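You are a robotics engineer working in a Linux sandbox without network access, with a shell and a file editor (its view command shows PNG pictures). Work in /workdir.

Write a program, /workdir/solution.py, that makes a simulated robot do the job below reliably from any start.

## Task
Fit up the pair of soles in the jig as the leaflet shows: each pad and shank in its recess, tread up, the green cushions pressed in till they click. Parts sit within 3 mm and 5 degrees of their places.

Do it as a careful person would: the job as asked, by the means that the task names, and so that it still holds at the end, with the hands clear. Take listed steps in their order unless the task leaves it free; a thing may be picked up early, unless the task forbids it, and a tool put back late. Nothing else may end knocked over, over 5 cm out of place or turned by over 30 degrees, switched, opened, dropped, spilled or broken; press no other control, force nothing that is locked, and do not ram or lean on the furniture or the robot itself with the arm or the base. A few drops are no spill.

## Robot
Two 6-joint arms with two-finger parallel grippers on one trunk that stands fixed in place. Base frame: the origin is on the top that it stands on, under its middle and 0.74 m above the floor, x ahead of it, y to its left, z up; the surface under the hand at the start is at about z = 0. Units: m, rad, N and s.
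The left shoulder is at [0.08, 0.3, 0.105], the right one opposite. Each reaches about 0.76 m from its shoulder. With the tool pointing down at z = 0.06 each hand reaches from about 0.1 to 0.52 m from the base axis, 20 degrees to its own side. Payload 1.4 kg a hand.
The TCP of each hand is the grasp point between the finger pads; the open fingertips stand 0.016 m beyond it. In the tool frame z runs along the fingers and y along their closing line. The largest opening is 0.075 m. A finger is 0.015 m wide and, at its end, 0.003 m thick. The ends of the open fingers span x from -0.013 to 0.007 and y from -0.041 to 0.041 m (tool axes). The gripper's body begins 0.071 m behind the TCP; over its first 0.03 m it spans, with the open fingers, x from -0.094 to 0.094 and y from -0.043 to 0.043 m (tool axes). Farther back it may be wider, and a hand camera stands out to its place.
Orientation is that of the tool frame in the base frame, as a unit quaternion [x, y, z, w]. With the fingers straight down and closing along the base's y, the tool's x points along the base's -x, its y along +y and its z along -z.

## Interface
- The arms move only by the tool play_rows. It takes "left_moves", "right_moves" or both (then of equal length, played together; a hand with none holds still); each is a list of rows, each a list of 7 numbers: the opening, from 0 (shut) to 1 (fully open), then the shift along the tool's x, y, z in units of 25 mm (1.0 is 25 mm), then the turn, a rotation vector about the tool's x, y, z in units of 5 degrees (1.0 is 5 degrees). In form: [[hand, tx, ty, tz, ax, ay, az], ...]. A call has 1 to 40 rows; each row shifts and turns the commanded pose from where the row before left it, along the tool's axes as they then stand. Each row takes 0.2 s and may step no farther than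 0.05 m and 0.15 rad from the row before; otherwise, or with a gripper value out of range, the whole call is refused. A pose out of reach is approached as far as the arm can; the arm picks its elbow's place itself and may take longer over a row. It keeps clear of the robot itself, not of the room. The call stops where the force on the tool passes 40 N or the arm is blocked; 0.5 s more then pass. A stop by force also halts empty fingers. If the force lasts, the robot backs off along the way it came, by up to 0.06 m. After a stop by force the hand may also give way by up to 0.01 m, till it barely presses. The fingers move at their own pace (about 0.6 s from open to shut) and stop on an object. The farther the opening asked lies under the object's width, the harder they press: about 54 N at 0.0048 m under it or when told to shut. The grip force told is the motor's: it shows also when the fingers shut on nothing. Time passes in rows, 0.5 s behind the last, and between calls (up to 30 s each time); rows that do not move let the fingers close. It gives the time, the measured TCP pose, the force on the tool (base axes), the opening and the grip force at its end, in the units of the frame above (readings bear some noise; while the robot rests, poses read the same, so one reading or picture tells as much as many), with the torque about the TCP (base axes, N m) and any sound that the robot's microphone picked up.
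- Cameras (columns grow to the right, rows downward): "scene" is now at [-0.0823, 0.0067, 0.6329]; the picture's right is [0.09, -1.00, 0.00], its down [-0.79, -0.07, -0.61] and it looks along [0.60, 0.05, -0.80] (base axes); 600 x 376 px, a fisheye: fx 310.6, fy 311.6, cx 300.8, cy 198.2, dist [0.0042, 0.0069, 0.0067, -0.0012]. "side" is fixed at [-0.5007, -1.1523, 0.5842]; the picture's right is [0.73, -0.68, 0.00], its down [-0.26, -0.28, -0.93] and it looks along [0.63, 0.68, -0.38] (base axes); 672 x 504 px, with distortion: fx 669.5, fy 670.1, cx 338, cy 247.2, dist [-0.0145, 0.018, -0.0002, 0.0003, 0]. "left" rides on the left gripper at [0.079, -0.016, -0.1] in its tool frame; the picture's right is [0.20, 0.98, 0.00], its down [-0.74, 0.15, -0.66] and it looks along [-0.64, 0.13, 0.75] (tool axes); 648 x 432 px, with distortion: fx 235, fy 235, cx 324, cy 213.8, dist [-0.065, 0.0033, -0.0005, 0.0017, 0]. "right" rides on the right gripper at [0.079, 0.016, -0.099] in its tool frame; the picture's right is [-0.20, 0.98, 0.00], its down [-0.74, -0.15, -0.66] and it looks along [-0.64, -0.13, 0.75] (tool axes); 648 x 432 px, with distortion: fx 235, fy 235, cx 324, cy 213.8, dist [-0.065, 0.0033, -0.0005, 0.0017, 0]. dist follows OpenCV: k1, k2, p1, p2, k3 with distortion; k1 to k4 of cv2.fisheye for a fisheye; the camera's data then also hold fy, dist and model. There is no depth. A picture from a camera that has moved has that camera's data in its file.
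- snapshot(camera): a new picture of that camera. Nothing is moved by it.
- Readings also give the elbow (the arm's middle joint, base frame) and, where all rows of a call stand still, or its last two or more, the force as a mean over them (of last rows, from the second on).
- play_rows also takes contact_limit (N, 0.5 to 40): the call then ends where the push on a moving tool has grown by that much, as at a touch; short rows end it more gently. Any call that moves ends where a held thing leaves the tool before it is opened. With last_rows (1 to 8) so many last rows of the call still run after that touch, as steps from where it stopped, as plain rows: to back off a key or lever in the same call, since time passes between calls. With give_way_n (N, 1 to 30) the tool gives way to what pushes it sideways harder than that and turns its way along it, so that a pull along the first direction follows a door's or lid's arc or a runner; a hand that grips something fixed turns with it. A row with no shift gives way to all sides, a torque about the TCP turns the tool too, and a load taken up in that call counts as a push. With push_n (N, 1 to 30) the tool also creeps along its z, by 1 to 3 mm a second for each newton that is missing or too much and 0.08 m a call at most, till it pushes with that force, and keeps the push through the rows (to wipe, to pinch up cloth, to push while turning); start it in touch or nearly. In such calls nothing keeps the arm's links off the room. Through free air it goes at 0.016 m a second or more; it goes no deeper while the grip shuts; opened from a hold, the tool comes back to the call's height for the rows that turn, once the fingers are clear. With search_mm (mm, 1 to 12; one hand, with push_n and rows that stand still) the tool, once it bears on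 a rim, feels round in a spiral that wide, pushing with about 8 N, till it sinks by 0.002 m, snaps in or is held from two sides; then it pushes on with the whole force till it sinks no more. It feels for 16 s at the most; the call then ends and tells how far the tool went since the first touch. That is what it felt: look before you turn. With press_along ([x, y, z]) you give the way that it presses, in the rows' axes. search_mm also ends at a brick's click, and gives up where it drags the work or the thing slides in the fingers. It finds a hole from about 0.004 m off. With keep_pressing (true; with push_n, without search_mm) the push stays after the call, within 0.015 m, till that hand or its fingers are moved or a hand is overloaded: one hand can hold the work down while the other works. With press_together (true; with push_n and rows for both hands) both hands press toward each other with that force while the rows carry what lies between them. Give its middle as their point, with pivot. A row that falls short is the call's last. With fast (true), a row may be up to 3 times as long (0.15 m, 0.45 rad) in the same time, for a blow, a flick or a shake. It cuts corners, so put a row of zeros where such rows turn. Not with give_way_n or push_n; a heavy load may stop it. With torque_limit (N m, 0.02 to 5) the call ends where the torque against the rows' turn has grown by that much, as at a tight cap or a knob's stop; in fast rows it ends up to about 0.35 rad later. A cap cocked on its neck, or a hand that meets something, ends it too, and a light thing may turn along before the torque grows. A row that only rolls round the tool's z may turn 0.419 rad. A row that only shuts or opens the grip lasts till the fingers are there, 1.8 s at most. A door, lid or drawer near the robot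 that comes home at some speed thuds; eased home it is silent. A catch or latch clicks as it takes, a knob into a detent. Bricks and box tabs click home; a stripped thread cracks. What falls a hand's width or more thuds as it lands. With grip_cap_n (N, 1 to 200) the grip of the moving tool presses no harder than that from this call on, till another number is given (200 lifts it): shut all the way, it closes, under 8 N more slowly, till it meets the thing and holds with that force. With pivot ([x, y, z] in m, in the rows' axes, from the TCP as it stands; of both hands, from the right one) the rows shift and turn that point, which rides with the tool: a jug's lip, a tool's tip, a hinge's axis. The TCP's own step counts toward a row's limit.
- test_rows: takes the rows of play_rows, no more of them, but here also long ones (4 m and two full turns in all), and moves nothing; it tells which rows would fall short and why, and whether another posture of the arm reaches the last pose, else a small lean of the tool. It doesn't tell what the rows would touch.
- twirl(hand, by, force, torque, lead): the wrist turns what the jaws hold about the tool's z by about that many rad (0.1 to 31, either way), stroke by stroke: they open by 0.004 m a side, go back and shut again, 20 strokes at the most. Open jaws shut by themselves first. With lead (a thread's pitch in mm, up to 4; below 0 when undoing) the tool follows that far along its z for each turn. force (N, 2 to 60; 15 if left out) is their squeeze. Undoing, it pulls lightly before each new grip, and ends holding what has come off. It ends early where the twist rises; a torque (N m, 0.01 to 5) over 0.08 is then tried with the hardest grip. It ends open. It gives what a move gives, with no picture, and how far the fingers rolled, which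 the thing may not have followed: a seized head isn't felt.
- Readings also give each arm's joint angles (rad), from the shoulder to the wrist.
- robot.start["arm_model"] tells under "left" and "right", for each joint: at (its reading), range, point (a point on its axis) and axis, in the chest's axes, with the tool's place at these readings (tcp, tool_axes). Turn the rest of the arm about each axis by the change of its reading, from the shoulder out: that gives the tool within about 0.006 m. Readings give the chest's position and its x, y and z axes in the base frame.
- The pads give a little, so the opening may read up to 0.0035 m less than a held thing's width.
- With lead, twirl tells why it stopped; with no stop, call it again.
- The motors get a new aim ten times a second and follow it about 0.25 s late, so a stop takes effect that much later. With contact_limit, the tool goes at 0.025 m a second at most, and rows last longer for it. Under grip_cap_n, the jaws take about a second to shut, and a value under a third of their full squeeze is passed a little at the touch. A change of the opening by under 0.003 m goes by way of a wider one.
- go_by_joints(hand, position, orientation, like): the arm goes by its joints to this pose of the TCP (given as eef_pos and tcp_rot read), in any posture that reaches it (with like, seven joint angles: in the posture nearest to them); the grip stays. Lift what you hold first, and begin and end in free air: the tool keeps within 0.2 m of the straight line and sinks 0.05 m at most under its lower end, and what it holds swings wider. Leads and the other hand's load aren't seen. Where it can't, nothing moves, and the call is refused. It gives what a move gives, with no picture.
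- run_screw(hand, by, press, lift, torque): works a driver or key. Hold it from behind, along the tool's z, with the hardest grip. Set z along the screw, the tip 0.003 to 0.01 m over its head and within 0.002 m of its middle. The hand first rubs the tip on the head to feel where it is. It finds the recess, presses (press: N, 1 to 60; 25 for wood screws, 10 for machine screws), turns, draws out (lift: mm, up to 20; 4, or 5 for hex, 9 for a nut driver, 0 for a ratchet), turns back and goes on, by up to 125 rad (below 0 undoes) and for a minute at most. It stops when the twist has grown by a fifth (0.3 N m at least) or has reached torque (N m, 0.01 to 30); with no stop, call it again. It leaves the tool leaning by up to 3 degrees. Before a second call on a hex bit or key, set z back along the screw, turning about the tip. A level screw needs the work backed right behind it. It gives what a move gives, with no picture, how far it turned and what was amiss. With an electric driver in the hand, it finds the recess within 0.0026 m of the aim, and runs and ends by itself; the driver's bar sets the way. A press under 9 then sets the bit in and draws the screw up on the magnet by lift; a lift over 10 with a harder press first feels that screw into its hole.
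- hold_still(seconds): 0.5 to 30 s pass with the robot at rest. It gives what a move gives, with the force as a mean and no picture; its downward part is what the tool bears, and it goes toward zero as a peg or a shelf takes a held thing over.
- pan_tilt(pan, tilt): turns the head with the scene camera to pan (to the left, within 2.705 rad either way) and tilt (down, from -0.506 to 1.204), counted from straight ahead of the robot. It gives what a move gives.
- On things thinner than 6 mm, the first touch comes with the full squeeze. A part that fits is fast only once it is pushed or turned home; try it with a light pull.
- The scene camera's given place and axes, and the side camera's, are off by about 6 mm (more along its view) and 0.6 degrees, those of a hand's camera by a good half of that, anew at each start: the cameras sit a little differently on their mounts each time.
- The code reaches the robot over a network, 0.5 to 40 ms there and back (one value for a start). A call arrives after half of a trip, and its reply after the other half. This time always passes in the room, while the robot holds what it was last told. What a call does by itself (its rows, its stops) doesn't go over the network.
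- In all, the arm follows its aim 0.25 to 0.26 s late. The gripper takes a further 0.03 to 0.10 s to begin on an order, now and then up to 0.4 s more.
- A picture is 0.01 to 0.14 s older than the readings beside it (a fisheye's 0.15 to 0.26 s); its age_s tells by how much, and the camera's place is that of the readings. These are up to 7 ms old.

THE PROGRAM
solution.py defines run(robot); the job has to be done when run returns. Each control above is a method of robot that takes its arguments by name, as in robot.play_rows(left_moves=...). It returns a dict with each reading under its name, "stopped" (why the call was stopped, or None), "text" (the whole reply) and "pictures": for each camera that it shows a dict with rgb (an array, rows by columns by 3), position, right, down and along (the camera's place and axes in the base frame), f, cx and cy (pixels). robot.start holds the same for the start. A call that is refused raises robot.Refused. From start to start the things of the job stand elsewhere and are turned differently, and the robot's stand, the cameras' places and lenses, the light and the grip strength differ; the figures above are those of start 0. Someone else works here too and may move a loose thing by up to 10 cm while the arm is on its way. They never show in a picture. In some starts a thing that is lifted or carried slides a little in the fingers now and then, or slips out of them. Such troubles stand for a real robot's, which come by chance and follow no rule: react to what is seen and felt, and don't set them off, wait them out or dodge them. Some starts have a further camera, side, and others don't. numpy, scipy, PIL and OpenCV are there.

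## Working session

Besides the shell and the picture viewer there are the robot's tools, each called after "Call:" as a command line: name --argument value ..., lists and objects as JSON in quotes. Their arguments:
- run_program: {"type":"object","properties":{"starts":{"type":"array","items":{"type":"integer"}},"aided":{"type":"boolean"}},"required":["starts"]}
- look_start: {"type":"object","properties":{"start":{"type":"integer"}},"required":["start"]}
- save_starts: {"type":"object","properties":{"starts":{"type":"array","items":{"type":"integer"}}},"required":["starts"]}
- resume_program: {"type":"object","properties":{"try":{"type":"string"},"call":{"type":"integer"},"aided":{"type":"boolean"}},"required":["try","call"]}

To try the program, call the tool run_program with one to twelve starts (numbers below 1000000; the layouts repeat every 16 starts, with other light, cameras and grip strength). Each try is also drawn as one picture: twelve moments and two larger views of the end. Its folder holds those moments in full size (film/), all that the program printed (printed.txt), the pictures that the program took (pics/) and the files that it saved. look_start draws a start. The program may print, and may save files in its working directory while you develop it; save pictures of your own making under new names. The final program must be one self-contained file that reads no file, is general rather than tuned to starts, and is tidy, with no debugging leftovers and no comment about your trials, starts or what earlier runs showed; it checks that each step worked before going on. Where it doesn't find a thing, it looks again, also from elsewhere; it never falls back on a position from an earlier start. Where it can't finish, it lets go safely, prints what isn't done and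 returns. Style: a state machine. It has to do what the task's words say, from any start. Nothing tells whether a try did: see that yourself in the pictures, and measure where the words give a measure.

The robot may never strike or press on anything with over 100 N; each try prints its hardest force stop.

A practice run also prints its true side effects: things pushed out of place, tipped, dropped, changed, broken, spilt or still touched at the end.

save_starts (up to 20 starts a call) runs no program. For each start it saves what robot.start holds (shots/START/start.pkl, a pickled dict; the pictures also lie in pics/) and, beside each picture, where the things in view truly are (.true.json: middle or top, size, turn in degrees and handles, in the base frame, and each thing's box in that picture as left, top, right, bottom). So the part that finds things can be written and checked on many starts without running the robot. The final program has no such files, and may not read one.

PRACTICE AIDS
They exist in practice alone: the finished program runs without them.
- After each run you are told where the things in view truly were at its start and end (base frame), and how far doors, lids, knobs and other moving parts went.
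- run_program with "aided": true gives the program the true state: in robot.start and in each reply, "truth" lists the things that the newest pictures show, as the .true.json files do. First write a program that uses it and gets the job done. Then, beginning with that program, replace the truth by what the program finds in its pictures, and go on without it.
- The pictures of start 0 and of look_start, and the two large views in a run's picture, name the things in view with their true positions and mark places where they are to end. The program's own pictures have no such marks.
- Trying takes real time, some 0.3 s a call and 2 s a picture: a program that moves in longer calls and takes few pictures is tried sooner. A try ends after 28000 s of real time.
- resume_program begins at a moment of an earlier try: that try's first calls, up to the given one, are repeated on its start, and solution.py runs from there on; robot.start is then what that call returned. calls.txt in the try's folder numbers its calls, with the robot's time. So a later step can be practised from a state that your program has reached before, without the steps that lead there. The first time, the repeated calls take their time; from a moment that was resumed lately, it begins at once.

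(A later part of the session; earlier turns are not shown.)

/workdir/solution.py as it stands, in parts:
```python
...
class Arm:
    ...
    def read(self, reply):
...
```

```bash
cd /workdir; ls; cat build.sh; ./build.sh final; wc solution.py; awk 'length>120' solution.py | wc -l; grep -n "DEV\|[^.]log(" solution.py | head; python3 -m py_compile solution.py && echo ok; nproc
```

```text
__pycache__
build.sh
dev
pics
runs
shots
solution.py
solution_034.py
src
src_bak1
src_bak2
src_bak3
src_bak4
src_bak5
src_bak6
src_bak7
src_bak8
src_bak9
start0
v
#!/bin/bash
# usage: build.sh TAIL [run call]   |   build.sh final
cd /workdir/src
if [ "$1" = final ]; then cat p[0-9]*.py | grep -v '#DEV' > ../solution.py
else cat p[0-9]*.py d0_head.py "$1" > ../solution.py
  if [ -n "$2" ]; then echo "RESUME = ('$2', $3)" >> ../solution.py; else echo "RESUME = None" >> ../solution.py; fi
fi
python -c "compile(open('/workdir/solution.py').read(),'s','exec')" && wc -l ../solution.py
2136 ../solution.py
  2136  13743 109751 solution.py
0
348:# Colours as log(R/G), log(B/G) and a range of log brightness, in a picture balanced on the table's green.
ok
2
```

```bash
cd /workdir; cp solution.py solution_040.py; python3 - <<'E'
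import ast,re,collections
src=open('solution.py').read()
t=ast.parse(src)
names=collections.Counter()
for n in ast.walk(t):
    if isinstance(n,ast.Name) and isinstance(n.ctx,ast.Load): names[n.id]+=1
    if isinstance(n,ast.Attribute) and isinstance(n.ctx,ast.Load): names[n.attr]+=1
for n in ast.walk(t):
    if isinstance(n,(ast.FunctionDef,ast.ClassDef)) and names[n.name]==0: print('unused def',n.name,n.lineno)
    if isinstance(n,ast.Name) and isinstance(n.ctx,ast.Store) and names[n.id]==0 and n.id!='_': print('unused var',n.id,n.lineno)
    if isinstance(n,ast.Attribute) and isinstance(n.ctx,ast.Store) and names[n.attr]==0: print('unused attr',n.attr,n.lineno)
    if isinstance(n,(ast.Import,ast.ImportFrom)):
        for a in n.names:
            if names[(a.asname or a.name).split('.')[0]]==0: print('unused import',a.name)
import builtins
defined=set(dir(builtins))
for n in ast.walk(t):
    if isinstance(n,(ast.FunctionDef,ast.ClassDef)): defined.add(n.name)
    if isinstance(n,ast.Name) and isinstance(n.ctx,ast.Store): defined.add(n.id)
    if isinstance(n,ast.arg): defined.add(n.arg)
    if isinstance(n,ast.ExceptHandler) and n.name: defined.add(n.name)
    if isinstance(n,(ast.Import,ast.ImportFrom)):
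        for a in n.names: defined.add((a.asname or a.name).split('.')[0])
for n in ast.walk(t):
    if isinstance(n,ast.Name) and isinstance(n.ctx,ast.Load) and n.id not in defined: print('undefined',n.id,n.lineno)
# locals assigned but never read within function
for f in ast.walk(t):
    if isinstance(f,ast.FunctionDef):
        st={n.id for n in ast.walk(f) if isinstance(n,ast.Name) and isinstance(n.ctx,ast.Store)}
        ld={n.id for n in ast.walk(f) if isinstance(n,ast.Name) and isinstance(n.ctx,ast.Load)}
        for x in st-ld-{'_'}: print('local unused',f.name,x)
E
grep -n "open(\|truth\|pickle\|imwrite" solution.py; grep -n "print(" solution.py
```

```text
unused def __init__ 249
unused def __init__ 269
unused def __init__ 374
unused def __init__ 498
unused def __init__ 531
unused def __init__ 724
unused def __init__ 766
unused def __init__ 1090
unused def __init__ 1237
unused def __init__ 1264
unused def __init__ 1320
unused def __init__ 1512
unused def locate 1847
unused def choose 1877
unused def survey 1893
unused def find 1914
unused def fetch 1966
unused def pick 1985
unused def check 2064
unused def inspect 2094
unused def recover 2105
1254:    def footprint(self):
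1270:        areas += [(thing.footprint(), thing.top[2]) for thing in things]
1419:    low, rim = X[X[:, 2] + lift < thing.top[2], :2] @ axes, thing.footprint() @ axes
1428:    rim, tips = at_height(thing.footprint(), thing.pose[2, 3]), finger_points(0.0)
1528:                print(f"{state}: {trouble}")
1626:            uv = view.project(at_height(0.6 * thing.xy + 0.4 * thing.footprint(), thing.top[2] - 0.003))
1731:        print(f"the {thing.shape.name} does not sit in its place")
2124:                print(f"finish: {trouble}")
2128:        print("not done: " + ", ".join(undone) if undone else "both soles are fitted up")
```

Call:
run_program --starts '[224,225,226,229,231,232,233,234,235,237,238,239]'

```text
start 224: the program ran to its end; ended at 1489 s after 1085 calls; force stops 0; side effects: none; picture: runs/040_start224/film.png
truly, at the start (base frame, m): right midsole middle [0.369, 0.136, 0.012], turned -177.0 degrees; heel pad middle [0.179, -0.332, 0.006], turned -90.0 degrees; shank middle [0.523, 0.164, 0.005], turned 130.0 degrees; right outer pad middle [0.334, -0.609, 0.006], turned -73.0 degrees; right inner pad middle [0.228, 0.125, 0.006], turned 170.0 degrees; right toe pad middle [0.115, 0.182, 0.006], turned 68.0 degrees; left midsole middle [0.389, -0.371, 0.012], turned -97.0 degrees; heel pad middle [0.41, 0.355, 0.006], turned -52.0 degrees; shank middle [0.274, -0.677, 0.005], turned -118.0 degrees; left outer pad middle [0.537, 0.033, 0.006], turned 100.0 degrees; left inner pad middle [0.586, -0.507, 0.006], turned -89.0 degrees; left toe pad middle [0.43, -0.593, 0.006], turned -52.0 degrees; heel cushion middle [0.527, 0.288, 0.005], turned -132.0 degrees; heel cushion middle [0.315, -0.535, 0.005], turned 5.0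 degrees; leaflet middle [0.658, -0.227, 0.133], turned -90.0 degrees
truly, at the end (base frame, m): right midsole middle [0.369, -0.114, 0.022], turned -90.0 degrees; heel pad middle [0.264, -0.229, 0.036], turned -90.0 degrees; shank middle [0.356, -0.108, 0.035], turned -91.0 degrees; right outer pad middle [0.415, -0.09, 0.036], turned -90.0 degrees; right inner pad middle [0.426, -0.138, 0.036], turned -91.0 degrees; right toe pad middle [0.472, -0.116, 0.036], turned -90.0 degrees; left midsole middle [0.371, -0.226, 0.022], turned -89.0 degrees; heel pad middle [0.262, -0.112, 0.036], turned -91.0 degrees; shank middle [0.358, -0.233, 0.035], turned -89.0 degrees; left outer pad middle [0.417, -0.249, 0.036], turned -89.0 degrees; left inner pad middle [0.427, -0.201, 0.036], turned -90.0 degrees; left toe pad middle [0.473, -0.222, 0.036], turned -89.0 degrees; heel cushion middle [0.309, -0.112, 0.035], turned -134.0 degrees; heel cushion middle [0.311, -0.229, 0.035], turned 5.0 degrees
place: the left shank did not go into its recess
pick: the right arm would come too near to the robot
both soles are fitted up

start 225: the program ran to its end; ended at 1458 s after 1081 calls; force stops 0; side effects: none; picture: runs/040_start225/film.png
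truly, at the start (base frame, m): right midsole middle [0.37, 0.224, 0.012], turned -88.0 degrees; heel pad middle [0.17, -0.208, 0.006], turned 118.0 degrees; shank middle [0.426, 0.547, 0.005], turned -90.0 degrees; right outer pad middle [0.266, -0.386, 0.006], turned -106.0 degrees; right inner pad middle [0.15, 0.262, 0.006], turned -119.0 degrees; right toe pad middle [0.132, 0.062, 0.006], turned 14.0 degrees; left midsole middle [0.352, -0.206, 0.012], turned -91.0 degrees; heel pad middle [0.379, 0.346, 0.006], turned 100.0 degrees; shank middle [0.345, -0.446, 0.005], turned 67.0 degrees; left outer pad middle [0.526, 0.341, 0.006], turned -135.0 degrees; left inner pad middle [0.494, -0.31, 0.006], turned 67.0 degrees; left toe pad middle [0.148, -0.077, 0.006], turned -63.0 degrees; heel cushion middle [0.525, 0.408, 0.005], turned 5.0 degrees; heel cushion middle [0.241, -0.31, 0.005], turned 19.0 degrees; leaflet middle [0.644, 0.004, 0.133], turned -91.0 degrees
truly, at the end (base frame, m): right midsole middle [0.369, 0.085, 0.022], turned -90.0 degrees; heel pad middle [0.263, -0.028, 0.036], turned -90.0 degrees; shank middle [0.357, 0.091, 0.035], turned -90.0 degrees; right outer pad middle [0.416, 0.109, 0.036], turned -90.0 degrees; right inner pad middle [0.427, 0.061, 0.036], turned -91.0 degrees; right toe pad middle [0.472, 0.083, 0.036], turned -90.0 degrees; left midsole middle [0.369, -0.026, 0.022], turned -90.0 degrees; heel pad middle [0.263, 0.087, 0.036], turned -92.0 degrees; shank middle [0.356, -0.033, 0.035], turned -91.0 degrees; left outer pad middle [0.414, -0.051, 0.036], turned -91.0 degrees; left inner pad middle [0.426, -0.003, 0.036], turned -91.0 degrees; left toe pad middle [0.472, -0.026, 0.036], turned -91.0 degrees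; heel cushion middle [0.309, 0.087, 0.035], turned 4.0 degrees; heel cushion middle [0.309, -0.028, 0.035], turned 18.0 degrees; heel clamp plate middle [0.185, -0.88, 0.015], turned -90.0 degrees; plate rest middle [0.255, -0.88, 0.006], turned -90.0 degrees
pick: no free path for the left arm
pick: the left arm would come too near to the robot
pick: the left arm would come too near to the robot
pick: the left arm would come too near to the robot
pick: the left arm would come too near to the robot
pick: the left arm would come too near to the robot
fetch: the left arm would come too near to the robot
pick: the left arm would come too near to the robot
pick: the left arm would come too near to the robot
both soles are fitted up

start 226: the program ran to its end; ended at 1336 s after 962 calls; force stops 0; side effects: none; picture: runs/040_start226/film.png
truly, at the start (base frame, m): right midsole middle [0.37, 0.124, 0.012], turned -88.0 degrees; heel pad middle [0.645, -0.41, 0.006], turned -106.0 degrees; shank middle [0.099, 0.174, 0.005], turned -149.0 degrees; right outer pad middle [0.299, -0.499, 0.006], turned -72.0 degrees; right inner pad middle [0.36, 0.341, 0.006], turned -44.0 degrees; right toe pad middle [0.261, 0.375, 0.006], turned 40.0 degrees; left midsole middle [0.353, -0.262, 0.012], turned 86.0 degrees; heel pad middle [0.101, 0.023, 0.006], turned 129.0 degrees; shank middle [0.426, -0.48, 0.005], turned 30.0 degrees; left outer pad middle [0.558, 0.191, 0.006], turned -48.0 degrees; left inner pad middle [0.539, -0.443, 0.006], turned 135.0 degrees; left toe pad middle [0.368, -0.389, 0.006], turned -40.0 degrees; heel cushion middle [0.371, 0.231, 0.005], turned -96.0 degrees; heel cushion middle [0.172, -0.471, 0.005], turned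 -111.0 degrees; leaflet middle [0.642, -0.079, 0.133], turned -86.0 degrees
truly, at the end (base frame, m): right midsole middle [0.369, -0.015, 0.022], turned -91.0 degrees; heel pad middle [0.262, -0.128, 0.036], turned -91.0 degrees; shank middle [0.356, -0.008, 0.035], turned -91.0 degrees; right outer pad middle [0.415, 0.009, 0.036], turned -92.0 degrees; right inner pad middle [0.427, -0.039, 0.036], turned -91.0 degrees; right toe pad middle [0.471, -0.017, 0.036], turned -91.0 degrees; left midsole middle [0.369, -0.125, 0.022], turned -90.0 degrees; heel pad middle [0.263, -0.011, 0.036], turned -91.0 degrees; shank middle [0.356, -0.131, 0.035], turned -91.0 degrees; left outer pad middle [0.415, -0.149, 0.036], turned -90.0 degrees; left inner pad middle [0.426, -0.102, 0.036], turned -90.0 degrees; left toe pad middle [0.471, -0.123, 0.036], turned -90.0 degrees; heel cushion middle [0.309, -0.012, 0.035], turned -96.0 degrees; heel cushion middle [0.309, -0.128, 0.035], turned -110.0 degrees; heel clamp plate middle [0.185, -0.98, 0.015], turned -90.0 degrees
both soles are fitted up

start 229: the program ran to its end; ended at 1198 s after 928 calls; force stops 0; side effects: none; picture: runs/040_start229/film.png
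truly, at the start (base frame, m): right midsole middle [0.37, 0.124, 0.012], turned -88.0 degrees; heel pad middle [0.25, -0.371, 0.006], turned -45.0 degrees; shank middle [0.286, 0.268, 0.005], turned 80.0 degrees; right outer pad middle [0.404, -0.423, 0.006], turned -93.0 degrees; right inner pad middle [0.367, 0.243, 0.006], turned 9.0 degrees; right toe pad middle [0.172, 0.248, 0.006], turned -113.0 degrees; left midsole middle [0.37, -0.264, 0.012], turned -92.0 degrees; heel pad middle [0.481, 0.432, 0.006], turned 84.0 degrees; shank middle [0.202, -0.452, 0.005], turned 75.0 degrees; left outer pad middle [0.442, 0.272, 0.006], turned 62.0 degrees; left inner pad middle [0.526, -0.422, 0.006], turned 44.0 degrees; left toe pad middle [0.429, -0.519, 0.006], turned -23.0 degrees; heel cushion middle [0.294, 0.395, 0.005], turned 78.0 degrees; heel cushion middle [0.361, -0.353, 0.005], turned -47.0 degrees; leaflet middle [0.66, -0.107, 0.133], turned -91.0 degrees
truly, at the end (base frame, m): right midsole middle [0.369, -0.015, 0.022], turned -91.0 degrees; heel pad middle [0.264, -0.128, 0.036], turned -90.0 degrees; shank middle [0.356, -0.008, 0.035], turned -91.0 degrees; right outer pad middle [0.415, 0.009, 0.036], turned -91.0 degrees; right inner pad middle [0.426, -0.039, 0.036], turned -91.0 degrees; right toe pad middle [0.472, -0.018, 0.036], turned -91.0 degrees; left midsole middle [0.37, -0.126, 0.022], turned -90.0 degrees; heel pad middle [0.263, -0.012, 0.036], turned -91.0 degrees; shank middle [0.358, -0.132, 0.035], turned -91.0 degrees; left outer pad middle [0.416, -0.15, 0.036], turned -91.0 degrees; left inner pad middle [0.428, -0.103, 0.036], turned -90.0 degrees; left toe pad middle [0.473, -0.125, 0.036], turned -92.0 degrees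; heel cushion middle [0.309, -0.012, 0.035], turned 77.0 degrees; heel cushion middle [0.31, -0.128, 0.035], turned -48.0 degrees; heel clamp plate middle [0.185, -0.98, 0.015], turned -90.0 degrees
both soles are fitted up

start 231: the program ran to its end; ended at 1210 s after 902 calls; force stops 0; side effects: none; picture: runs/040_start231/film.png
truly, at the start (base frame, m): right midsole middle [0.38, -0.076, 0.012], turned -91.0 degrees; heel pad middle [0.167, -0.531, 0.006], turned -26.0 degrees; shank middle [0.508, 0.041, 0.005], turned 97.0 degrees; right outer pad middle [0.295, -0.709, 0.006], turned -115.0 degrees; right inner pad middle [0.346, 0.158, 0.006], turned 109.0 degrees; right toe pad middle [0.577, 0.056, 0.006], turned 79.0 degrees; left midsole middle [0.385, -0.483, 0.012], turned -87.0 degrees; heel pad middle [0.112, 0.012, 0.006], turned -79.0 degrees; shank middle [0.318, -0.603, 0.005], turned -169.0 degrees; left outer pad middle [0.202, 0.075, 0.006], turned 152.0 degrees; left inner pad middle [0.466, -0.641, 0.006], turned 88.0 degrees; left toe pad middle [0.307, -0.796, 0.006], turned -52.0 degrees; heel cushion middle [0.437, 0.079, 0.005], turned 116.0 degrees; heel cushion middle [0.208, -0.644, 0.005], turned 86.0 degrees; leaflet middle [0.655, -0.275, 0.133], turned -89.0 degrees
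truly, at the end (base frame, m): right midsole middle [0.369, -0.215, 0.022], turned -90.0 degrees; heel pad middle [0.262, -0.328, 0.036], turned -90.0 degrees; shank middle [0.357, -0.209, 0.035], turned -91.0 degrees; right outer pad middle [0.415, -0.191, 0.036], turned -91.0 degrees; right inner pad middle [0.426, -0.24, 0.036], turned -91.0 degrees; right toe pad middle [0.472, -0.217, 0.036], turned -89.0 degrees; left midsole middle [0.369, -0.325, 0.022], turned -90.0 degrees; heel pad middle [0.263, -0.213, 0.036], turned -90.0 degrees; shank middle [0.356, -0.331, 0.035], turned -89.0 degrees; left outer pad middle [0.415, -0.349, 0.036], turned -91.0 degrees; left inner pad middle [0.426, -0.301, 0.036], turned -90.0 degrees; left toe pad middle [0.472, -0.323, 0.036], turned -91.0 degrees; heel cushion middle [0.309, -0.212, 0.035], turned 125.0 degrees; heel cushion middle [0.309, -0.328, 0.035], turned 86.0 degrees
both soles are fitted up

start 232: the program ran to its end; ended at 1407 s after 1032 calls; force stops 0; side effects: none; picture: runs/040_start232/film.png
truly, at the start (base frame, m): right midsole middle [0.377, 0.269, 0.012], turned -87.0 degrees; heel pad middle [0.408, -0.366, 0.006], turned -158.0 degrees; shank middle [0.31, 0.367, 0.005], turned 124.0 degrees; right outer pad middle [0.196, -0.375, 0.006], turned -101.0 degrees; right inner pad middle [0.292, 0.461, 0.006], turned -27.0 degrees; right toe pad middle [0.133, 0.217, 0.006], turned 98.0 degrees; left midsole middle [0.33, -0.15, 0.012], turned 95.0 degrees; heel pad middle [0.551, 0.416, 0.006], turned 68.0 degrees; shank middle [0.553, -0.257, 0.005], turned 102.0 degrees; left outer pad middle [0.409, 0.45, 0.006], turned -89.0 degrees; left inner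 pad middle [0.313, -0.293, 0.006], turned -133.0 degrees; left toe pad middle [0.459, -0.267, 0.006], turned 138.0 degrees; heel cushion middle [0.548, 0.331, 0.005], turned -103.0 degrees; heel cushion middle [0.543, -0.338, 0.005], turned -118.0 degrees; leaflet middle [0.653, 0.016, 0.133], turned -90.0 degrees
truly, at the end (base frame, m): right midsole middle [0.369, 0.085, 0.022], turned -90.0 degrees; heel pad middle [0.265, -0.03, 0.036], turned -89.0 degrees; shank middle [0.356, 0.092, 0.035], turned -90.0 degrees; right outer pad middle [0.415, 0.109, 0.036], turned -90.0 degrees; right inner pad middle [0.427, 0.061, 0.036], turned -91.0 degrees; right toe pad middle [0.471, 0.083, 0.036], turned -91.0 degrees; left midsole middle [0.371, -0.026, 0.022], turned -90.0 degrees; heel pad middle [0.262, 0.089, 0.036], turned -92.0 degrees; shank middle [0.358, -0.032, 0.035], turned -91.0 degrees; left outer pad middle [0.417, -0.05, 0.036], turned -90.0 degrees; left inner pad middle [0.428, -0.002, 0.036], turned -90.0 degrees; left toe pad middle [0.473, -0.023, 0.036], turned -90.0 degrees; heel cushion middle [0.309, 0.088, 0.035], turned -106.0 degrees; heel cushion middle [0.311, -0.029, 0.035], turned -117.0 degrees; heel clamp plate middle [0.185, -0.88, 0.015], turned -90.0 degrees; plate rest middle [0.255, -0.88, 0.006], turned -90.0 degrees
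fetch: the left arm would come too near to the robot
fetch: no free path for the left arm
fetch: the left arm would come too near to the robot
fetch: the right arm would come too near to the robot
both soles are fitted up

start 233: the program ran to its end; ended at 1324 s after 1012 calls; force stops 0; side effects: none; picture: runs/040_start233/film.png
truly, at the start (base frame, m): right midsole middle [0.397, -0.037, 0.012], turned -73.0 degrees; heel pad middle [0.431, -0.678, 0.006], turned 30.0 degrees; shank middle [0.22, 0.153, 0.005], turned -131.0 degrees; right outer pad middle [0.255, -0.634, 0.006], turned -115.0 degrees; right inner pad middle [0.587, 0.083, 0.006], turned 57.0 degrees; right toe pad middle [0.113, -0.02, 0.006], turned 91.0 degrees; left midsole middle [0.393, -0.501, 0.012], turned -99.0 degrees; heel pad middle [0.097, 0.142, 0.006], turned 96.0 degrees; shank middle [0.285, -0.715, 0.005], turned 45.0 degrees; left outer pad middle [0.291, 0.223, 0.006], turned -63.0 degrees; left inner pad middle [0.171, -0.564, 0.006], turned -108.0 degrees; left toe pad middle [0.548, -0.737, 0.006], turned 22.0 degrees; heel cushion middle [0.391, 0.155, 0.005], turned -116.0 degrees; heel cushion middle [0.38, -0.611, 0.005], turned -168.0 degrees
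truly, at the end (base frame, m): right midsole middle [0.369, -0.215, 0.022], turned -90.0 degrees; heel pad middle [0.262, -0.328, 0.036], turned -90.0 degrees; shank middle [0.356, -0.208, 0.035], turned -91.0 degrees; right outer pad middle [0.415, -0.191, 0.036], turned -91.0 degrees; right inner pad middle [0.426, -0.239, 0.036], turned -90.0 degrees; right toe pad middle [0.472, -0.217, 0.036], turned -90.0 degrees; left midsole middle [0.369, -0.325, 0.022], turned -90.0 degrees; heel pad middle [0.262, -0.212, 0.036], turned -91.0 degrees; shank middle [0.356, -0.332, 0.035], turned -89.0 degrees; left outer pad middle [0.416, -0.349, 0.036], turned -89.0 degrees; left inner pad middle [0.426, -0.301, 0.036], turned -89.0 degrees; left toe pad middle [0.472, -0.323, 0.036], turned -91.0 degrees; heel cushion middle [0.309, -0.212, 0.035], turned -66.0 degrees; heel cushion middle [0.309, -0.328, 0.035], turned -168.0 degrees
both soles are fitted up

start 234: the program ran to its end; ended at 1820 s after 1258 calls; force stops 0; side effects: none; picture: runs/040_start234/film.png
truly, at the start (base frame, m): right midsole middle [0.374, 0.128, 0.012], turned -85.0 degrees; heel pad middle [0.288, -0.399, 0.006], turned 148.0 degrees; shank middle [0.273, 0.28, 0.005], turned -55.0 degrees; right outer pad middle [0.189, -0.347, 0.006], turned -123.0 degrees; right inner pad middle [0.366, 0.287, 0.006], turned -7.0 degrees; right toe pad middle [0.636, 0.183, 0.006], turned -73.0 degrees; left midsole middle [0.405, -0.267, 0.012], turned 79.0 degrees; heel pad middle [0.53, 0.375, 0.006], turned -112.0 degrees; shank middle [0.404, -0.424, 0.005], turned 100.0 degrees; left outer pad middle [0.14, 0.129, 0.006], turned 63.0 degrees; left inner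 pad middle [0.502, -0.411, 0.006], turned -5.0 degrees; left toe pad middle [0.377, -0.56, 0.006], turned 99.0 degrees; heel cushion middle [0.179, 0.232, 0.005], turned 47.0 degrees; heel cushion middle [0.107, -0.431, 0.005], turned -105.0 degrees; leaflet middle [0.658, -0.187, 0.133], turned -91.0 degrees
truly, at the end (base frame, m): right midsole middle [0.369, -0.014, 0.022], turned -90.0 degrees; heel pad middle [0.263, -0.129, 0.036], turned -90.0 degrees; shank middle [0.356, -0.007, 0.035], turned -89.0 degrees; right outer pad middle [0.415, 0.011, 0.036], turned -91.0 degrees; right inner pad middle [0.427, -0.037, 0.036], turned -90.0 degrees; right toe pad middle [0.736, 0.115, 0.006], turned -91.0 degrees; left midsole middle [0.369, -0.125, 0.022], turned -89.0 degrees; heel pad middle [0.262, -0.012, 0.036], turned -91.0 degrees; shank middle [0.357, -0.131, 0.035], turned -90.0 degrees; left outer pad middle [0.416, -0.149, 0.036], turned -89.0 degrees; left inner pad middle [0.426, -0.101, 0.036], turned -91.0 degrees; left toe pad middle [0.472, -0.123, 0.036], turned -90.0 degrees; heel cushion middle [0.309, -0.012, 0.035], turned 48.0 degrees; heel cushion middle [0.309, -0.128, 0.035], turned -115.0 degrees; heel clamp plate middle [0.185, -0.98, 0.015], turned -90.0 degrees
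pick: the right arm would come too near to the robot
pick: the right arm would come too near to the robot
pick: the right arm would come too near to the robot
pick: the right arm would come too near to the robot
pick: the right arm would come too near to the robot
pick: the right arm would come too near to the robot
pick: the right arm would come too near to the robot
pick: the right arm would come too near to the robot
pick: the right arm would come too near to the robot
pick: the right arm would come too near to the robot
pick: the right arm would come too near to the robot
pick: the right arm would come too near to the robot
pick: the fingers missed the toe pad
fetch: neither arm can get at the right toe pad
fetch: neither arm can get at the right toe pad
fetch: neither arm can get at the right toe pad
fetch: neither arm can get at the right toe pad
fetch: neither arm can get at the right toe pad
fetch: neither arm can get at the right toe pad
fetch: neither arm can get at the right toe pad
fetch: neither arm can get at the right toe pad
fetch: neither arm can get at the right toe pad
fetch: neither arm can get at the right toe pad
fetch: neither arm can get at the right toe pad
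fetch: neither arm can get at the right toe pad
fetch: neither arm can get at the right toe pad
fetch: neither arm can get at the right toe pad
fetch: neither arm can get at the right toe pad
fetch: neither arm can get at the right toe pad
fetch: neither arm can get at the right toe pad
fetch: neither arm can get at the right toe pad
fetch: neither arm can get at the right toe pad
fetch: neither arm can get at the right toe pad
fetch: neither arm can get at the right toe pad
fetch: neither arm can get at the right toe pad
fetch: neither arm can get at the right toe pad
fetch: neither arm can get at the right toe pad
fetch: neither arm can get at the right toe pad
fetch: neither arm can get at the right toe pad
fetch: neither arm can get at the right toe pad
not done: right toe pad not in place

start 235: the program ran to its end; ended at 1345 s after 1000 calls; force stops 0; side effects: none; picture: runs/040_start235/film.png
truly, at the start (base frame, m): right midsole middle [0.375, 0.256, 0.012], turned -86.0 degrees; heel pad middle [0.428, -0.417, 0.006], turned 175.0 degrees; shank middle [0.351, 0.375, 0.005], turned -97.0 degrees; right outer pad middle [0.338, -0.36, 0.006], turned -83.0 degrees; right inner pad middle [0.194, 0.267, 0.006], turned -69.0 degrees; right toe pad middle [0.488, 0.445, 0.006], turned -157.0 degrees; left midsole middle [0.352, -0.163, 0.012], turned -91.0 degrees; heel pad middle [0.361, 0.466, 0.006], turned -98.0 degrees; shank middle [0.086, -0.163, 0.005], turned 0.0 degrees; left outer pad middle [0.598, 0.269, 0.006], turned 126.0 degrees; left inner pad middle [0.307, -0.281, 0.006], turned -21.0 degrees; left toe pad middle [0.329, -0.454, 0.006], turned 139.0 degrees; heel cushion middle [0.26, 0.402, 0.005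], turned -22.0 degrees; heel cushion middle [0.611, -0.283, 0.005], turned 161.0 degrees; leaflet middle [0.639, -0.007, 0.133], turned -88.0 degrees
truly, at the end (base frame, m): right midsole middle [0.369, 0.085, 0.022], turned -90.0 degrees; heel pad middle [0.265, -0.029, 0.036], turned -89.0 degrees; shank middle [0.356, 0.092, 0.035], turned -90.0 degrees; right outer pad middle [0.416, 0.108, 0.036], turned -90.0 degrees; right inner pad middle [0.427, 0.061, 0.036], turned -90.0 degrees; right toe pad middle [0.472, 0.083, 0.036], turned -91.0 degrees; left midsole middle [0.37, -0.025, 0.022], turned -90.0 degrees; heel pad middle [0.262, 0.088, 0.036], turned -91.0 degrees; shank middle [0.358, -0.032, 0.035], turned -90.0 degrees; left outer pad middle [0.416, -0.05, 0.036], turned -90.0 degrees; left inner pad middle [0.427, -0.001, 0.036], turned -89.0 degrees; left toe pad middle [0.473, -0.023, 0.036], turned -89.0 degrees; heel cushion middle [0.309, 0.087, 0.035], turned -23.0 degrees; heel cushion middle [0.31, -0.028, 0.035], turned 150.0 degrees; heel clamp plate middle [0.185, -0.88, 0.015], turned -90.0 degrees; plate rest middle [0.255, -0.88, 0.006], turned -90.0 degrees
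pick: the right arm would come too near to the robot
pick: the right arm would come too near to the robot
pick: the right arm would come too near to the robot
pick: the right arm would come too near to the robot
pick: the right arm would come too near to the robot
pick: the right arm would come too near to the robot
pick: the fingers missed the outer pad
both soles are fitted up

start 237: the program ran to its end; ended at 1236 s after 912 calls; force stops 0; side effects: none; picture: runs/040_start237/film.png
truly, at the start (base frame, m): right midsole middle [0.37, 0.124, 0.012], turned -88.0 degrees; heel pad middle [0.36, -0.524, 0.006], turned -17.0 degrees; shank middle [0.621, 0.238, 0.005], turned -61.0 degrees; right outer pad middle [0.206, -0.478, 0.006], turned -112.0 degrees; right inner pad middle [0.116, 0.194, 0.006], turned -105.0 degrees; right toe pad middle [0.367, 0.453, 0.006], turned 114.0 degrees; left midsole middle [0.343, -0.285, 0.012], turned -102.0 degrees; heel pad middle [0.301, 0.303, 0.006], turned 66.0 degrees; shank middle [0.261, -0.404, 0.005], turned -168.0 degrees; left outer pad middle [0.463, 0.225, 0.006], turned -44.0 degrees; left inner pad middle [0.621, -0.412, 0.006], turned 98.0 degrees; left toe pad middle [0.364, -0.427, 0.006], turned -10.0 degrees; heel cushion middle [0.485, 0.316, 0.005], turned 23.0 degrees; heel cushion middle [0.459, -0.467, 0.005], turned -174.0 degrees; leaflet middle [0.645, -0.039, 0.133], turned -91.0 degrees
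truly, at the end (base frame, m): right midsole middle [0.369, -0.015, 0.022], turned -90.0 degrees; heel pad middle [0.262, -0.129, 0.036], turned -90.0 degrees; shank middle [0.356, -0.008, 0.035], turned -90.0 degrees; right outer pad middle [0.415, 0.01, 0.036], turned -91.0 degrees; right inner pad middle [0.426, -0.039, 0.036], turned -90.0 degrees; right toe pad middle [0.472, -0.017, 0.036], turned -89.0 degrees; left midsole middle [0.369, -0.125, 0.022], turned -90.0 degrees; heel pad middle [0.262, -0.012, 0.036], turned -91.0 degrees; shank middle [0.356, -0.132, 0.035], turned -89.0 degrees; left outer pad middle [0.415, -0.15, 0.036], turned -90.0 degrees; left inner pad middle [0.426, -0.101, 0.036], turned -90.0 degrees; left toe pad middle [0.472, -0.123, 0.036], turned -90.0 degrees; heel cushion middle [0.309, -0.012, 0.035], turned 23.0 degrees; heel cushion middle [0.309, -0.128, 0.035], turned -175.0 degrees; heel clamp plate middle [0.185, -0.98, 0.015], turned -90.0 degrees
both soles are fitted up

start 238: the program ran to its end; ended at 1164 s after 879 calls; force stops 0; side effects: none; picture: runs/040_start238/film.png
truly, at the start (base frame, m): right midsole middle [0.37, 0.024, 0.012], turned -88.0 degrees; heel pad middle [0.398, -0.656, 0.006], turned -107.0 degrees; shank middle [0.438, 0.208, 0.005], turned 146.0 degrees; right outer pad middle [0.397, -0.574, 0.006], turned -110.0 degrees; right inner pad middle [0.181, -0.022, 0.006], turned -145.0 degrees; right toe pad middle [0.41, 0.33, 0.006], turned -83.0 degrees; left midsole middle [0.348, -0.383, 0.012], turned -86.0 degrees; heel pad middle [0.159, 0.171, 0.006], turned 36.0 degrees; shank middle [0.392, -0.487, 0.005], turned -62.0 degrees; left outer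 pad middle [0.626, 0.179, 0.006], turned -46.0 degrees; left inner pad middle [0.514, -0.649, 0.006], turned 148.0 degrees; left toe pad middle [0.585, -0.481, 0.006], turned 44.0 degrees; heel cushion middle [0.359, 0.197, 0.005], turned -93.0 degrees; heel cushion middle [0.287, -0.551, 0.005], turned -115.0 degrees
truly, at the end (base frame, m): right midsole middle [0.369, -0.115, 0.022], turned -91.0 degrees; heel pad middle [0.262, -0.228, 0.036], turned -89.0 degrees; shank middle [0.357, -0.108, 0.035], turned -92.0 degrees; right outer pad middle [0.416, -0.091, 0.036], turned -91.0 degrees; right inner pad middle [0.426, -0.14, 0.036], turned -90.0 degrees; right toe pad middle [0.471, -0.118, 0.036], turned -91.0 degrees; left midsole middle [0.369, -0.225, 0.022], turned -90.0 degrees; heel pad middle [0.263, -0.111, 0.036], turned -91.0 degrees; shank middle [0.356, -0.232, 0.035], turned -90.0 degrees; left outer pad middle [0.415, -0.249, 0.036], turned -90.0 degrees; left inner pad middle [0.426, -0.201, 0.036], turned -90.0 degrees; left toe pad middle [0.471, -0.223, 0.036], turned -90.0 degrees; heel cushion middle [0.309, -0.112, 0.035], turned -94.0 degrees; heel cushion middle [0.309, -0.228, 0.035], turned -116.0 degrees
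both soles are fitted up

start 239: the program ran to its end; ended at 1351 s after 999 calls; force stops 0; side effects: none; picture: runs/040_start239/film.png
truly, at the start (base frame, m): right midsole middle [0.37, 0.124, 0.012], turned -88.0 degrees; heel pad middle [0.393, -0.388, 0.006], turned -36.0 degrees; shank middle [0.417, 0.463, 0.005], turned 155.0 degrees; right outer pad middle [0.216, -0.406, 0.006], turned -102.0 degrees; right inner pad middle [0.455, 0.243, 0.006], turned 99.0 degrees; right toe pad middle [0.284, 0.287, 0.006], turned -33.0 degrees; left midsole middle [0.35, -0.276, 0.012], turned -93.0 degrees; heel pad middle [0.176, 0.309, 0.006], turned 163.0 degrees; shank middle [0.542, -0.573, 0.005], turned 47.0 degrees; left outer pad middle [0.573, 0.262, 0.006], turned -41.0 degrees; left inner pad middle [0.599, -0.353, 0.006], turned -98.0 degrees; left toe pad middle [0.301, -0.392, 0.006], turned -70.0 degrees; heel cushion middle [0.357, 0.212, 0.005], turned 177.0 degrees; heel cushion middle [0.294, -0.487, 0.005], turned -53.0 degrees
truly, at the end (base frame, m): right midsole middle [0.369, -0.015, 0.022], turned -90.0 degrees; heel pad middle [0.265, -0.129, 0.036], turned -90.0 degrees; shank middle [0.356, -0.009, 0.035], turned -90.0 degrees; right outer pad middle [0.415, 0.009, 0.036], turned -91.0 degrees; right inner pad middle [0.426, -0.039, 0.036], turned -91.0 degrees; right toe pad middle [0.472, -0.017, 0.036], turned -91.0 degrees; left midsole middle [0.371, -0.126, 0.022], turned -90.0 degrees; heel pad middle [0.262, -0.012, 0.036], turned -91.0 degrees; shank middle [0.359, -0.133, 0.035], turned -90.0 degrees; left outer pad middle [0.418, -0.15, 0.036], turned -90.0 degrees; left inner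 pad middle [0.428, -0.103, 0.036], turned -90.0 degrees; left toe pad middle [0.473, -0.124, 0.036], turned -90.0 degrees; heel cushion middle [0.309, -0.012, 0.035], turned 178.0 degrees; heel cushion middle [0.311, -0.129, 0.035], turned -53.0 degrees; heel clamp plate middle [0.185, -0.98, 0.015], turned -90.0 degrees
both soles are fitted up
```

View /workdir/runs/040_start234/film.png

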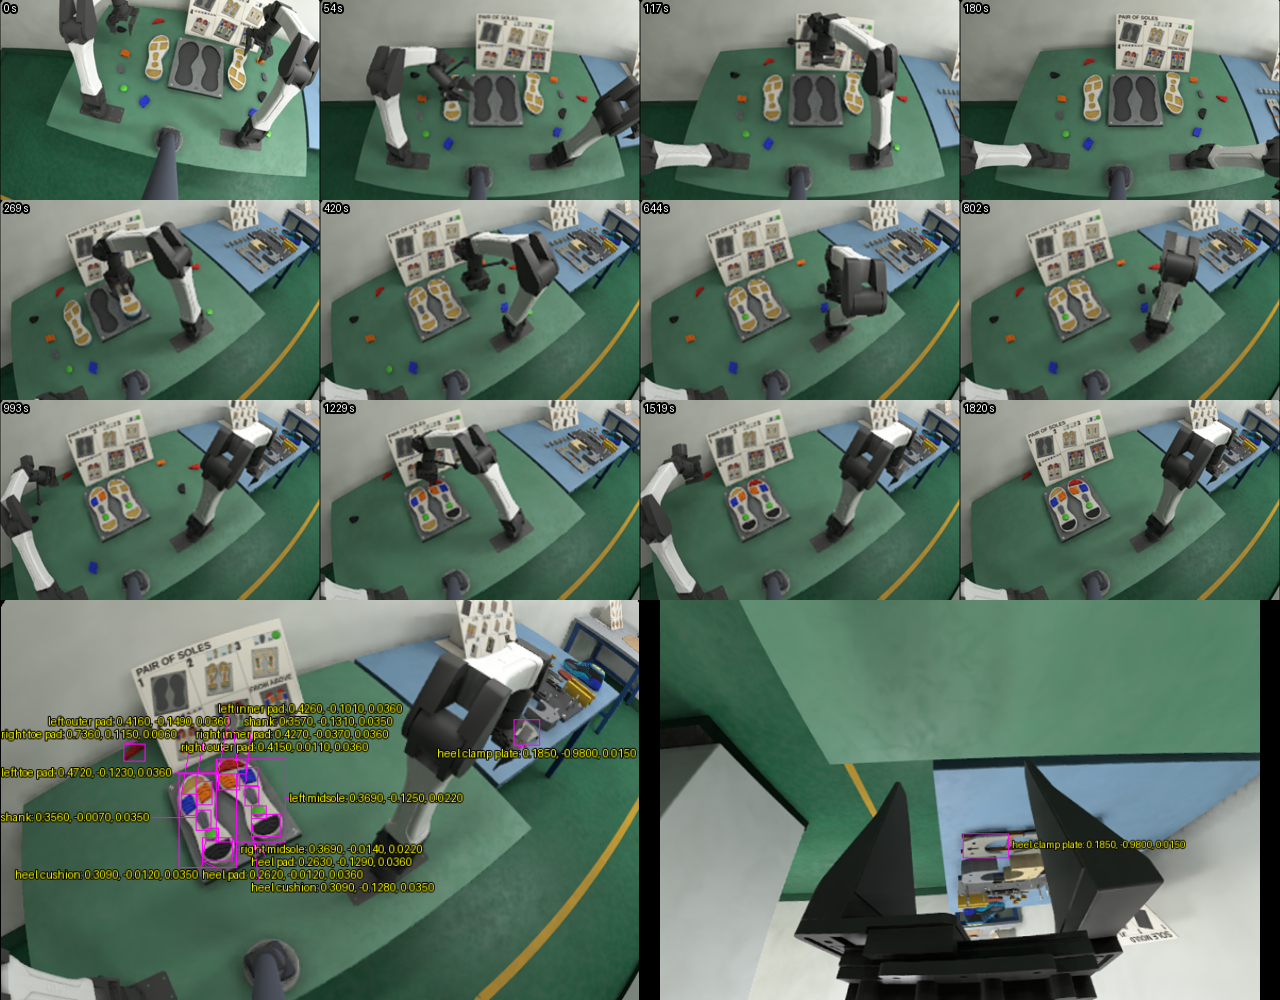

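```bash
cd /workdir; ls runs/040_start234 runs/040_start234/film | head -40; tail -5 runs/040_start234/calls.txt; sed -n 1,120p solution.py
```

```text
runs/040_start234:
calls.txt
film
film.png
pics
printed.txt
solution.py

runs/040_start234/film:
00_0s.png
01_54s.png
02_117s.png
03_180s.png
04_269s.png
05_420s.png
06_644s.png
07_802s.png
08_993s.png
09_1229s.png
10_1519s.png
11_1820s.png
1253 1817.6 s play_rows
1254 1818.3 s go_by_joints
1255 1818.3 s test_rows
1256 1819.1 s play_rows
1257 1819.8 s go_by_joints
"""Fits up a pair of soles in their jig: midsoles, then shanks and cushions, then pads.

The head camera surveys the table. Each arm is then calibrated on the jig with its hand camera. Every item goes
through the states find, plan, pick, place, press and check, and is fetched or set down on the way where one grip
cannot take it to its place. Units are m, rad and N; a pose is a 4 x 4 matrix in the base frame.
"""
import itertools

import cv2
import numpy as np
from scipy.interpolate import CubicSpline
from scipy.ndimage import map_coordinates, median_filter
from scipy.spatial.transform import Rotation

# ---------------------------------------------------------------------------------------------- rigid motions

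UP = np.array([0.0, 0.0, 1.0])


def rx(a):
    c, s = np.cos(a), np.sin(a)
    return np.array([[1, 0, 0], [0, c, -s], [0, s, c]])


def ry(a):
    c, s = np.cos(a), np.sin(a)
    return np.array([[c, 0, s], [0, 1, 0], [-s, 0, c]])


def rz(a):
    c, s = np.cos(a), np.sin(a)
    return np.array([[c, -s, 0], [s, c, 0], [0, 0, 1]])


def rotvec(R):
    return Rotation.from_matrix(R).as_rotvec()


def rotmat(v):
    return cv2.Rodrigues(np.asarray(v, float))[0]


def pose(R, p):
    T = np.eye(4)
    T[:3, :3], T[:3, 3] = R, p
    return T


def flat(x, y, z=0.0, yaw=0.0):
    return pose(rz(yaw), [x, y, z])


def inv(T):
    return pose(T[:3, :3].T, -T[:3, :3].T @ T[:3, 3])


def apply(T, X):
    return X @ T[:3, :3].T + T[:3, 3]


def step(v):
    """The pose of a shift v[:3] and a turn v[3:]."""
    return pose(rotmat(v[3:]), v[:3])


def gap(A, B):
    """The shift and turn that lead from pose A to pose B, in A's axes."""
    D = inv(A) @ B
    return np.r_[D[:3, 3], rotvec(D[:3, :3])]


def raised(T, dz):
    return flat(0, 0, dz) @ T


def heading(T):
    return np.arctan2(T[1, 0] - T[0, 1], T[0, 0] + T[1, 1])


def wrap(a):
    return (a + np.pi) % (2 * np.pi) - np.pi


def norm(v):
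    return np.linalg.norm(v, axis=-1)


def at_height(P, z):
    return np.column_stack([P, np.broadcast_to(z, len(P))])


def distance_to_line(X, a, b):
    """How near the nearest of some points is to the straight line from a to b."""
    along = np.clip((X - a) @ (b - a) / norm(b - a) ** 2, 0, 1)
    return norm(X - a - along[:, None] * (b - a)).min()


def jacobian(f, n, eps=1e-5):
    """The value of f at the zero vector of length n, and its derivative there."""
    f0 = f(np.zeros(n))
    return f0, np.column_stack([(f(eps * e) - f0) / eps for e in np.eye(n)])


# --------------------------------------------------------------------------------------------- the arm's links
# Joints are counted as: base yaw, shoulder, elbow, wrist pitch, wrist lean, roll.

SIDE = {"left": 1.0, "right": -1.0}
BASE = {hand: np.array([0.06, 0.3 * s, 0.105]) for hand, s in SIDE.items()}
SHOULDER_OUT, UPPER_ARM, FOREARM, ELBOW_STRAIGHT, WRIST = 0.02, 0.264, 0.25225, 0.2401, 0.074
HUB = np.array([-0.044, 0.0, -0.1663])
DOWN = np.diag([-1.0, 1.0, -1.0])
JOINT_MIN = np.array([-2.4, -1.45, 0.50, -1.47, -1.45, -2.0])
JOINT_MAX = np.array([2.4, 2.0, 3.0, 1.47, 1.45, 2.0])
TIP, FULL_OPENING = 0.016, 0.075
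CAMERA_MOUNT = {hand: pose(Rotation.from_matrix([[0.2026 * s, -0.7388, -0.6428], [0.9793, 0.1529 * s, 0.133 * s],
                                                 [0, -0.6565, 0.7544]]).as_matrix(), [0.0793, -0.0163 * s, -0.1001])
                for hand, s in SIDE.items()}
# Cross-sections of a finger in the tool's frame: z, the range of x, and the range of y beyond half the opening.
FINGER = np.array([[16.1, -4.2, 5.6, 0.2, 2.6], [8.2, -11.7, 6.4, 0.1, 3.4], [-12.8, -29.7, 6.4, 0.9, 7.1],
                   [-32.3, -47.7, 6.4, 2.2, 15.5], [-60.6, -47, 9, 2, 25.1], [-74, -47, 12, 2, 28]]) / 1000
```

```bash
cd /workdir; ls runs/040_start234/pics | wc -l; ls runs/040_start234/pics | grep png | tr '\n' ' ' | cut -c1-6000; head -3 runs/040_start234/calls.txt; cat runs/040_start234/printed.txt | head -3
```

```text
356
000_left.png 000_right.png 000_scene.png 000_side.png 010_scene.png 014_left.png 018_left.png 022_left.png 025_left.png 029_left.png 033_left.png 037_left.png 041_left.png 045_left.png 048_left.png 052_left.png 056_left.png 068_right.png 072_right.png 075_right.png 079_right.png 082_right.png 086_right.png 090_right.png 093_right.png 097_right.png 1002_left.png 100_right.png 1019_left.png 1026_left.png 1031_left.png 1039_left.png 1044_left.png 104_right.png 1053_left.png 1059_left.png 1063_left.png 1075_left.png 107_right.png 1084_left.png 1095_left.png 1104_left.png 1116_left.png 1125_left.png 1136_left.png 1145_left.png 1154_left.png 1164_left.png 1173_left.png 1184_left.png 1195_left.png 1205_left.png 120_scene.png 1214_left.png 1225_left.png 1234_left.png 123_scene.png 1243_left.png 1253_left.png 1264_left.png 126_scene.png 1275_left.png 1284_left.png 1293_left.png 129_scene.png 1305_left.png 1314_left.png 133_right.png 140_right.png 145_right.png 152_right.png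 157_right.png 175_right.png 182_right.png 187_right.png 196_right.png 197_right.png 206_right.png 210_right.png 220_left.png 225_left.png 234_left.png 235_left.png 244_left.png 248_left.png 254_left.png 259_left.png 268_left.png 273_left.png 283_left.png 289_left.png 293_left.png 301_right.png 307_right.png 312_right.png 330_right.png 336_right.png 342_right.png 350_right.png 356_right.png 365_right.png 371_right.png 375_right.png 386_right.png 402_left.png 408_left.png 413_left.png 421_left.png 427_left.png 436_left.png 445_left.png 449_left.png 453_left.png 462_right.png 478_right.png 493_right.png 509_right.png 524_right.png 540_right.png 555_right.png 571_right.png 586_right.png 602_right.png 617_right.png 623_right.png 629_right.png 646_right.png 652_right.png 657_right.png 665_right.png 671_right.png 678_right.png 684_right.png 690_right.png 698_right.png 704_right.png 713_right.png 720_right.png 729_left.png 735_left.png 741_left.png 750_left.png 755_left.png 764_left.png 770_left.png 774_left.png 780_left.png 791_left.png 802_left.png 813_right.png 819_right.png 828_right.png 833_right.png 842_right.png 848_right.png 852_right.png 858_right.png 863_right.png 872_right.png 877_right.png 886_right.png 892_right.png 896_right.png 902_right.png 907_right.png 915_right.png 921_right.png 930_right.png 937_right.png 941_right.png 947_right.png 953_right.png 961_right.png 967_right.png 976_right.png 982_right.png 991_left.png 997_left.png 
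1 0.2 s test_rows
2 3.7 s play_rows
3 4.5 s go_by_joints
pick: the right arm would come too near to the robot
pick: the right arm would come too near to the robot
pick: the right arm would come too near to the robot
```

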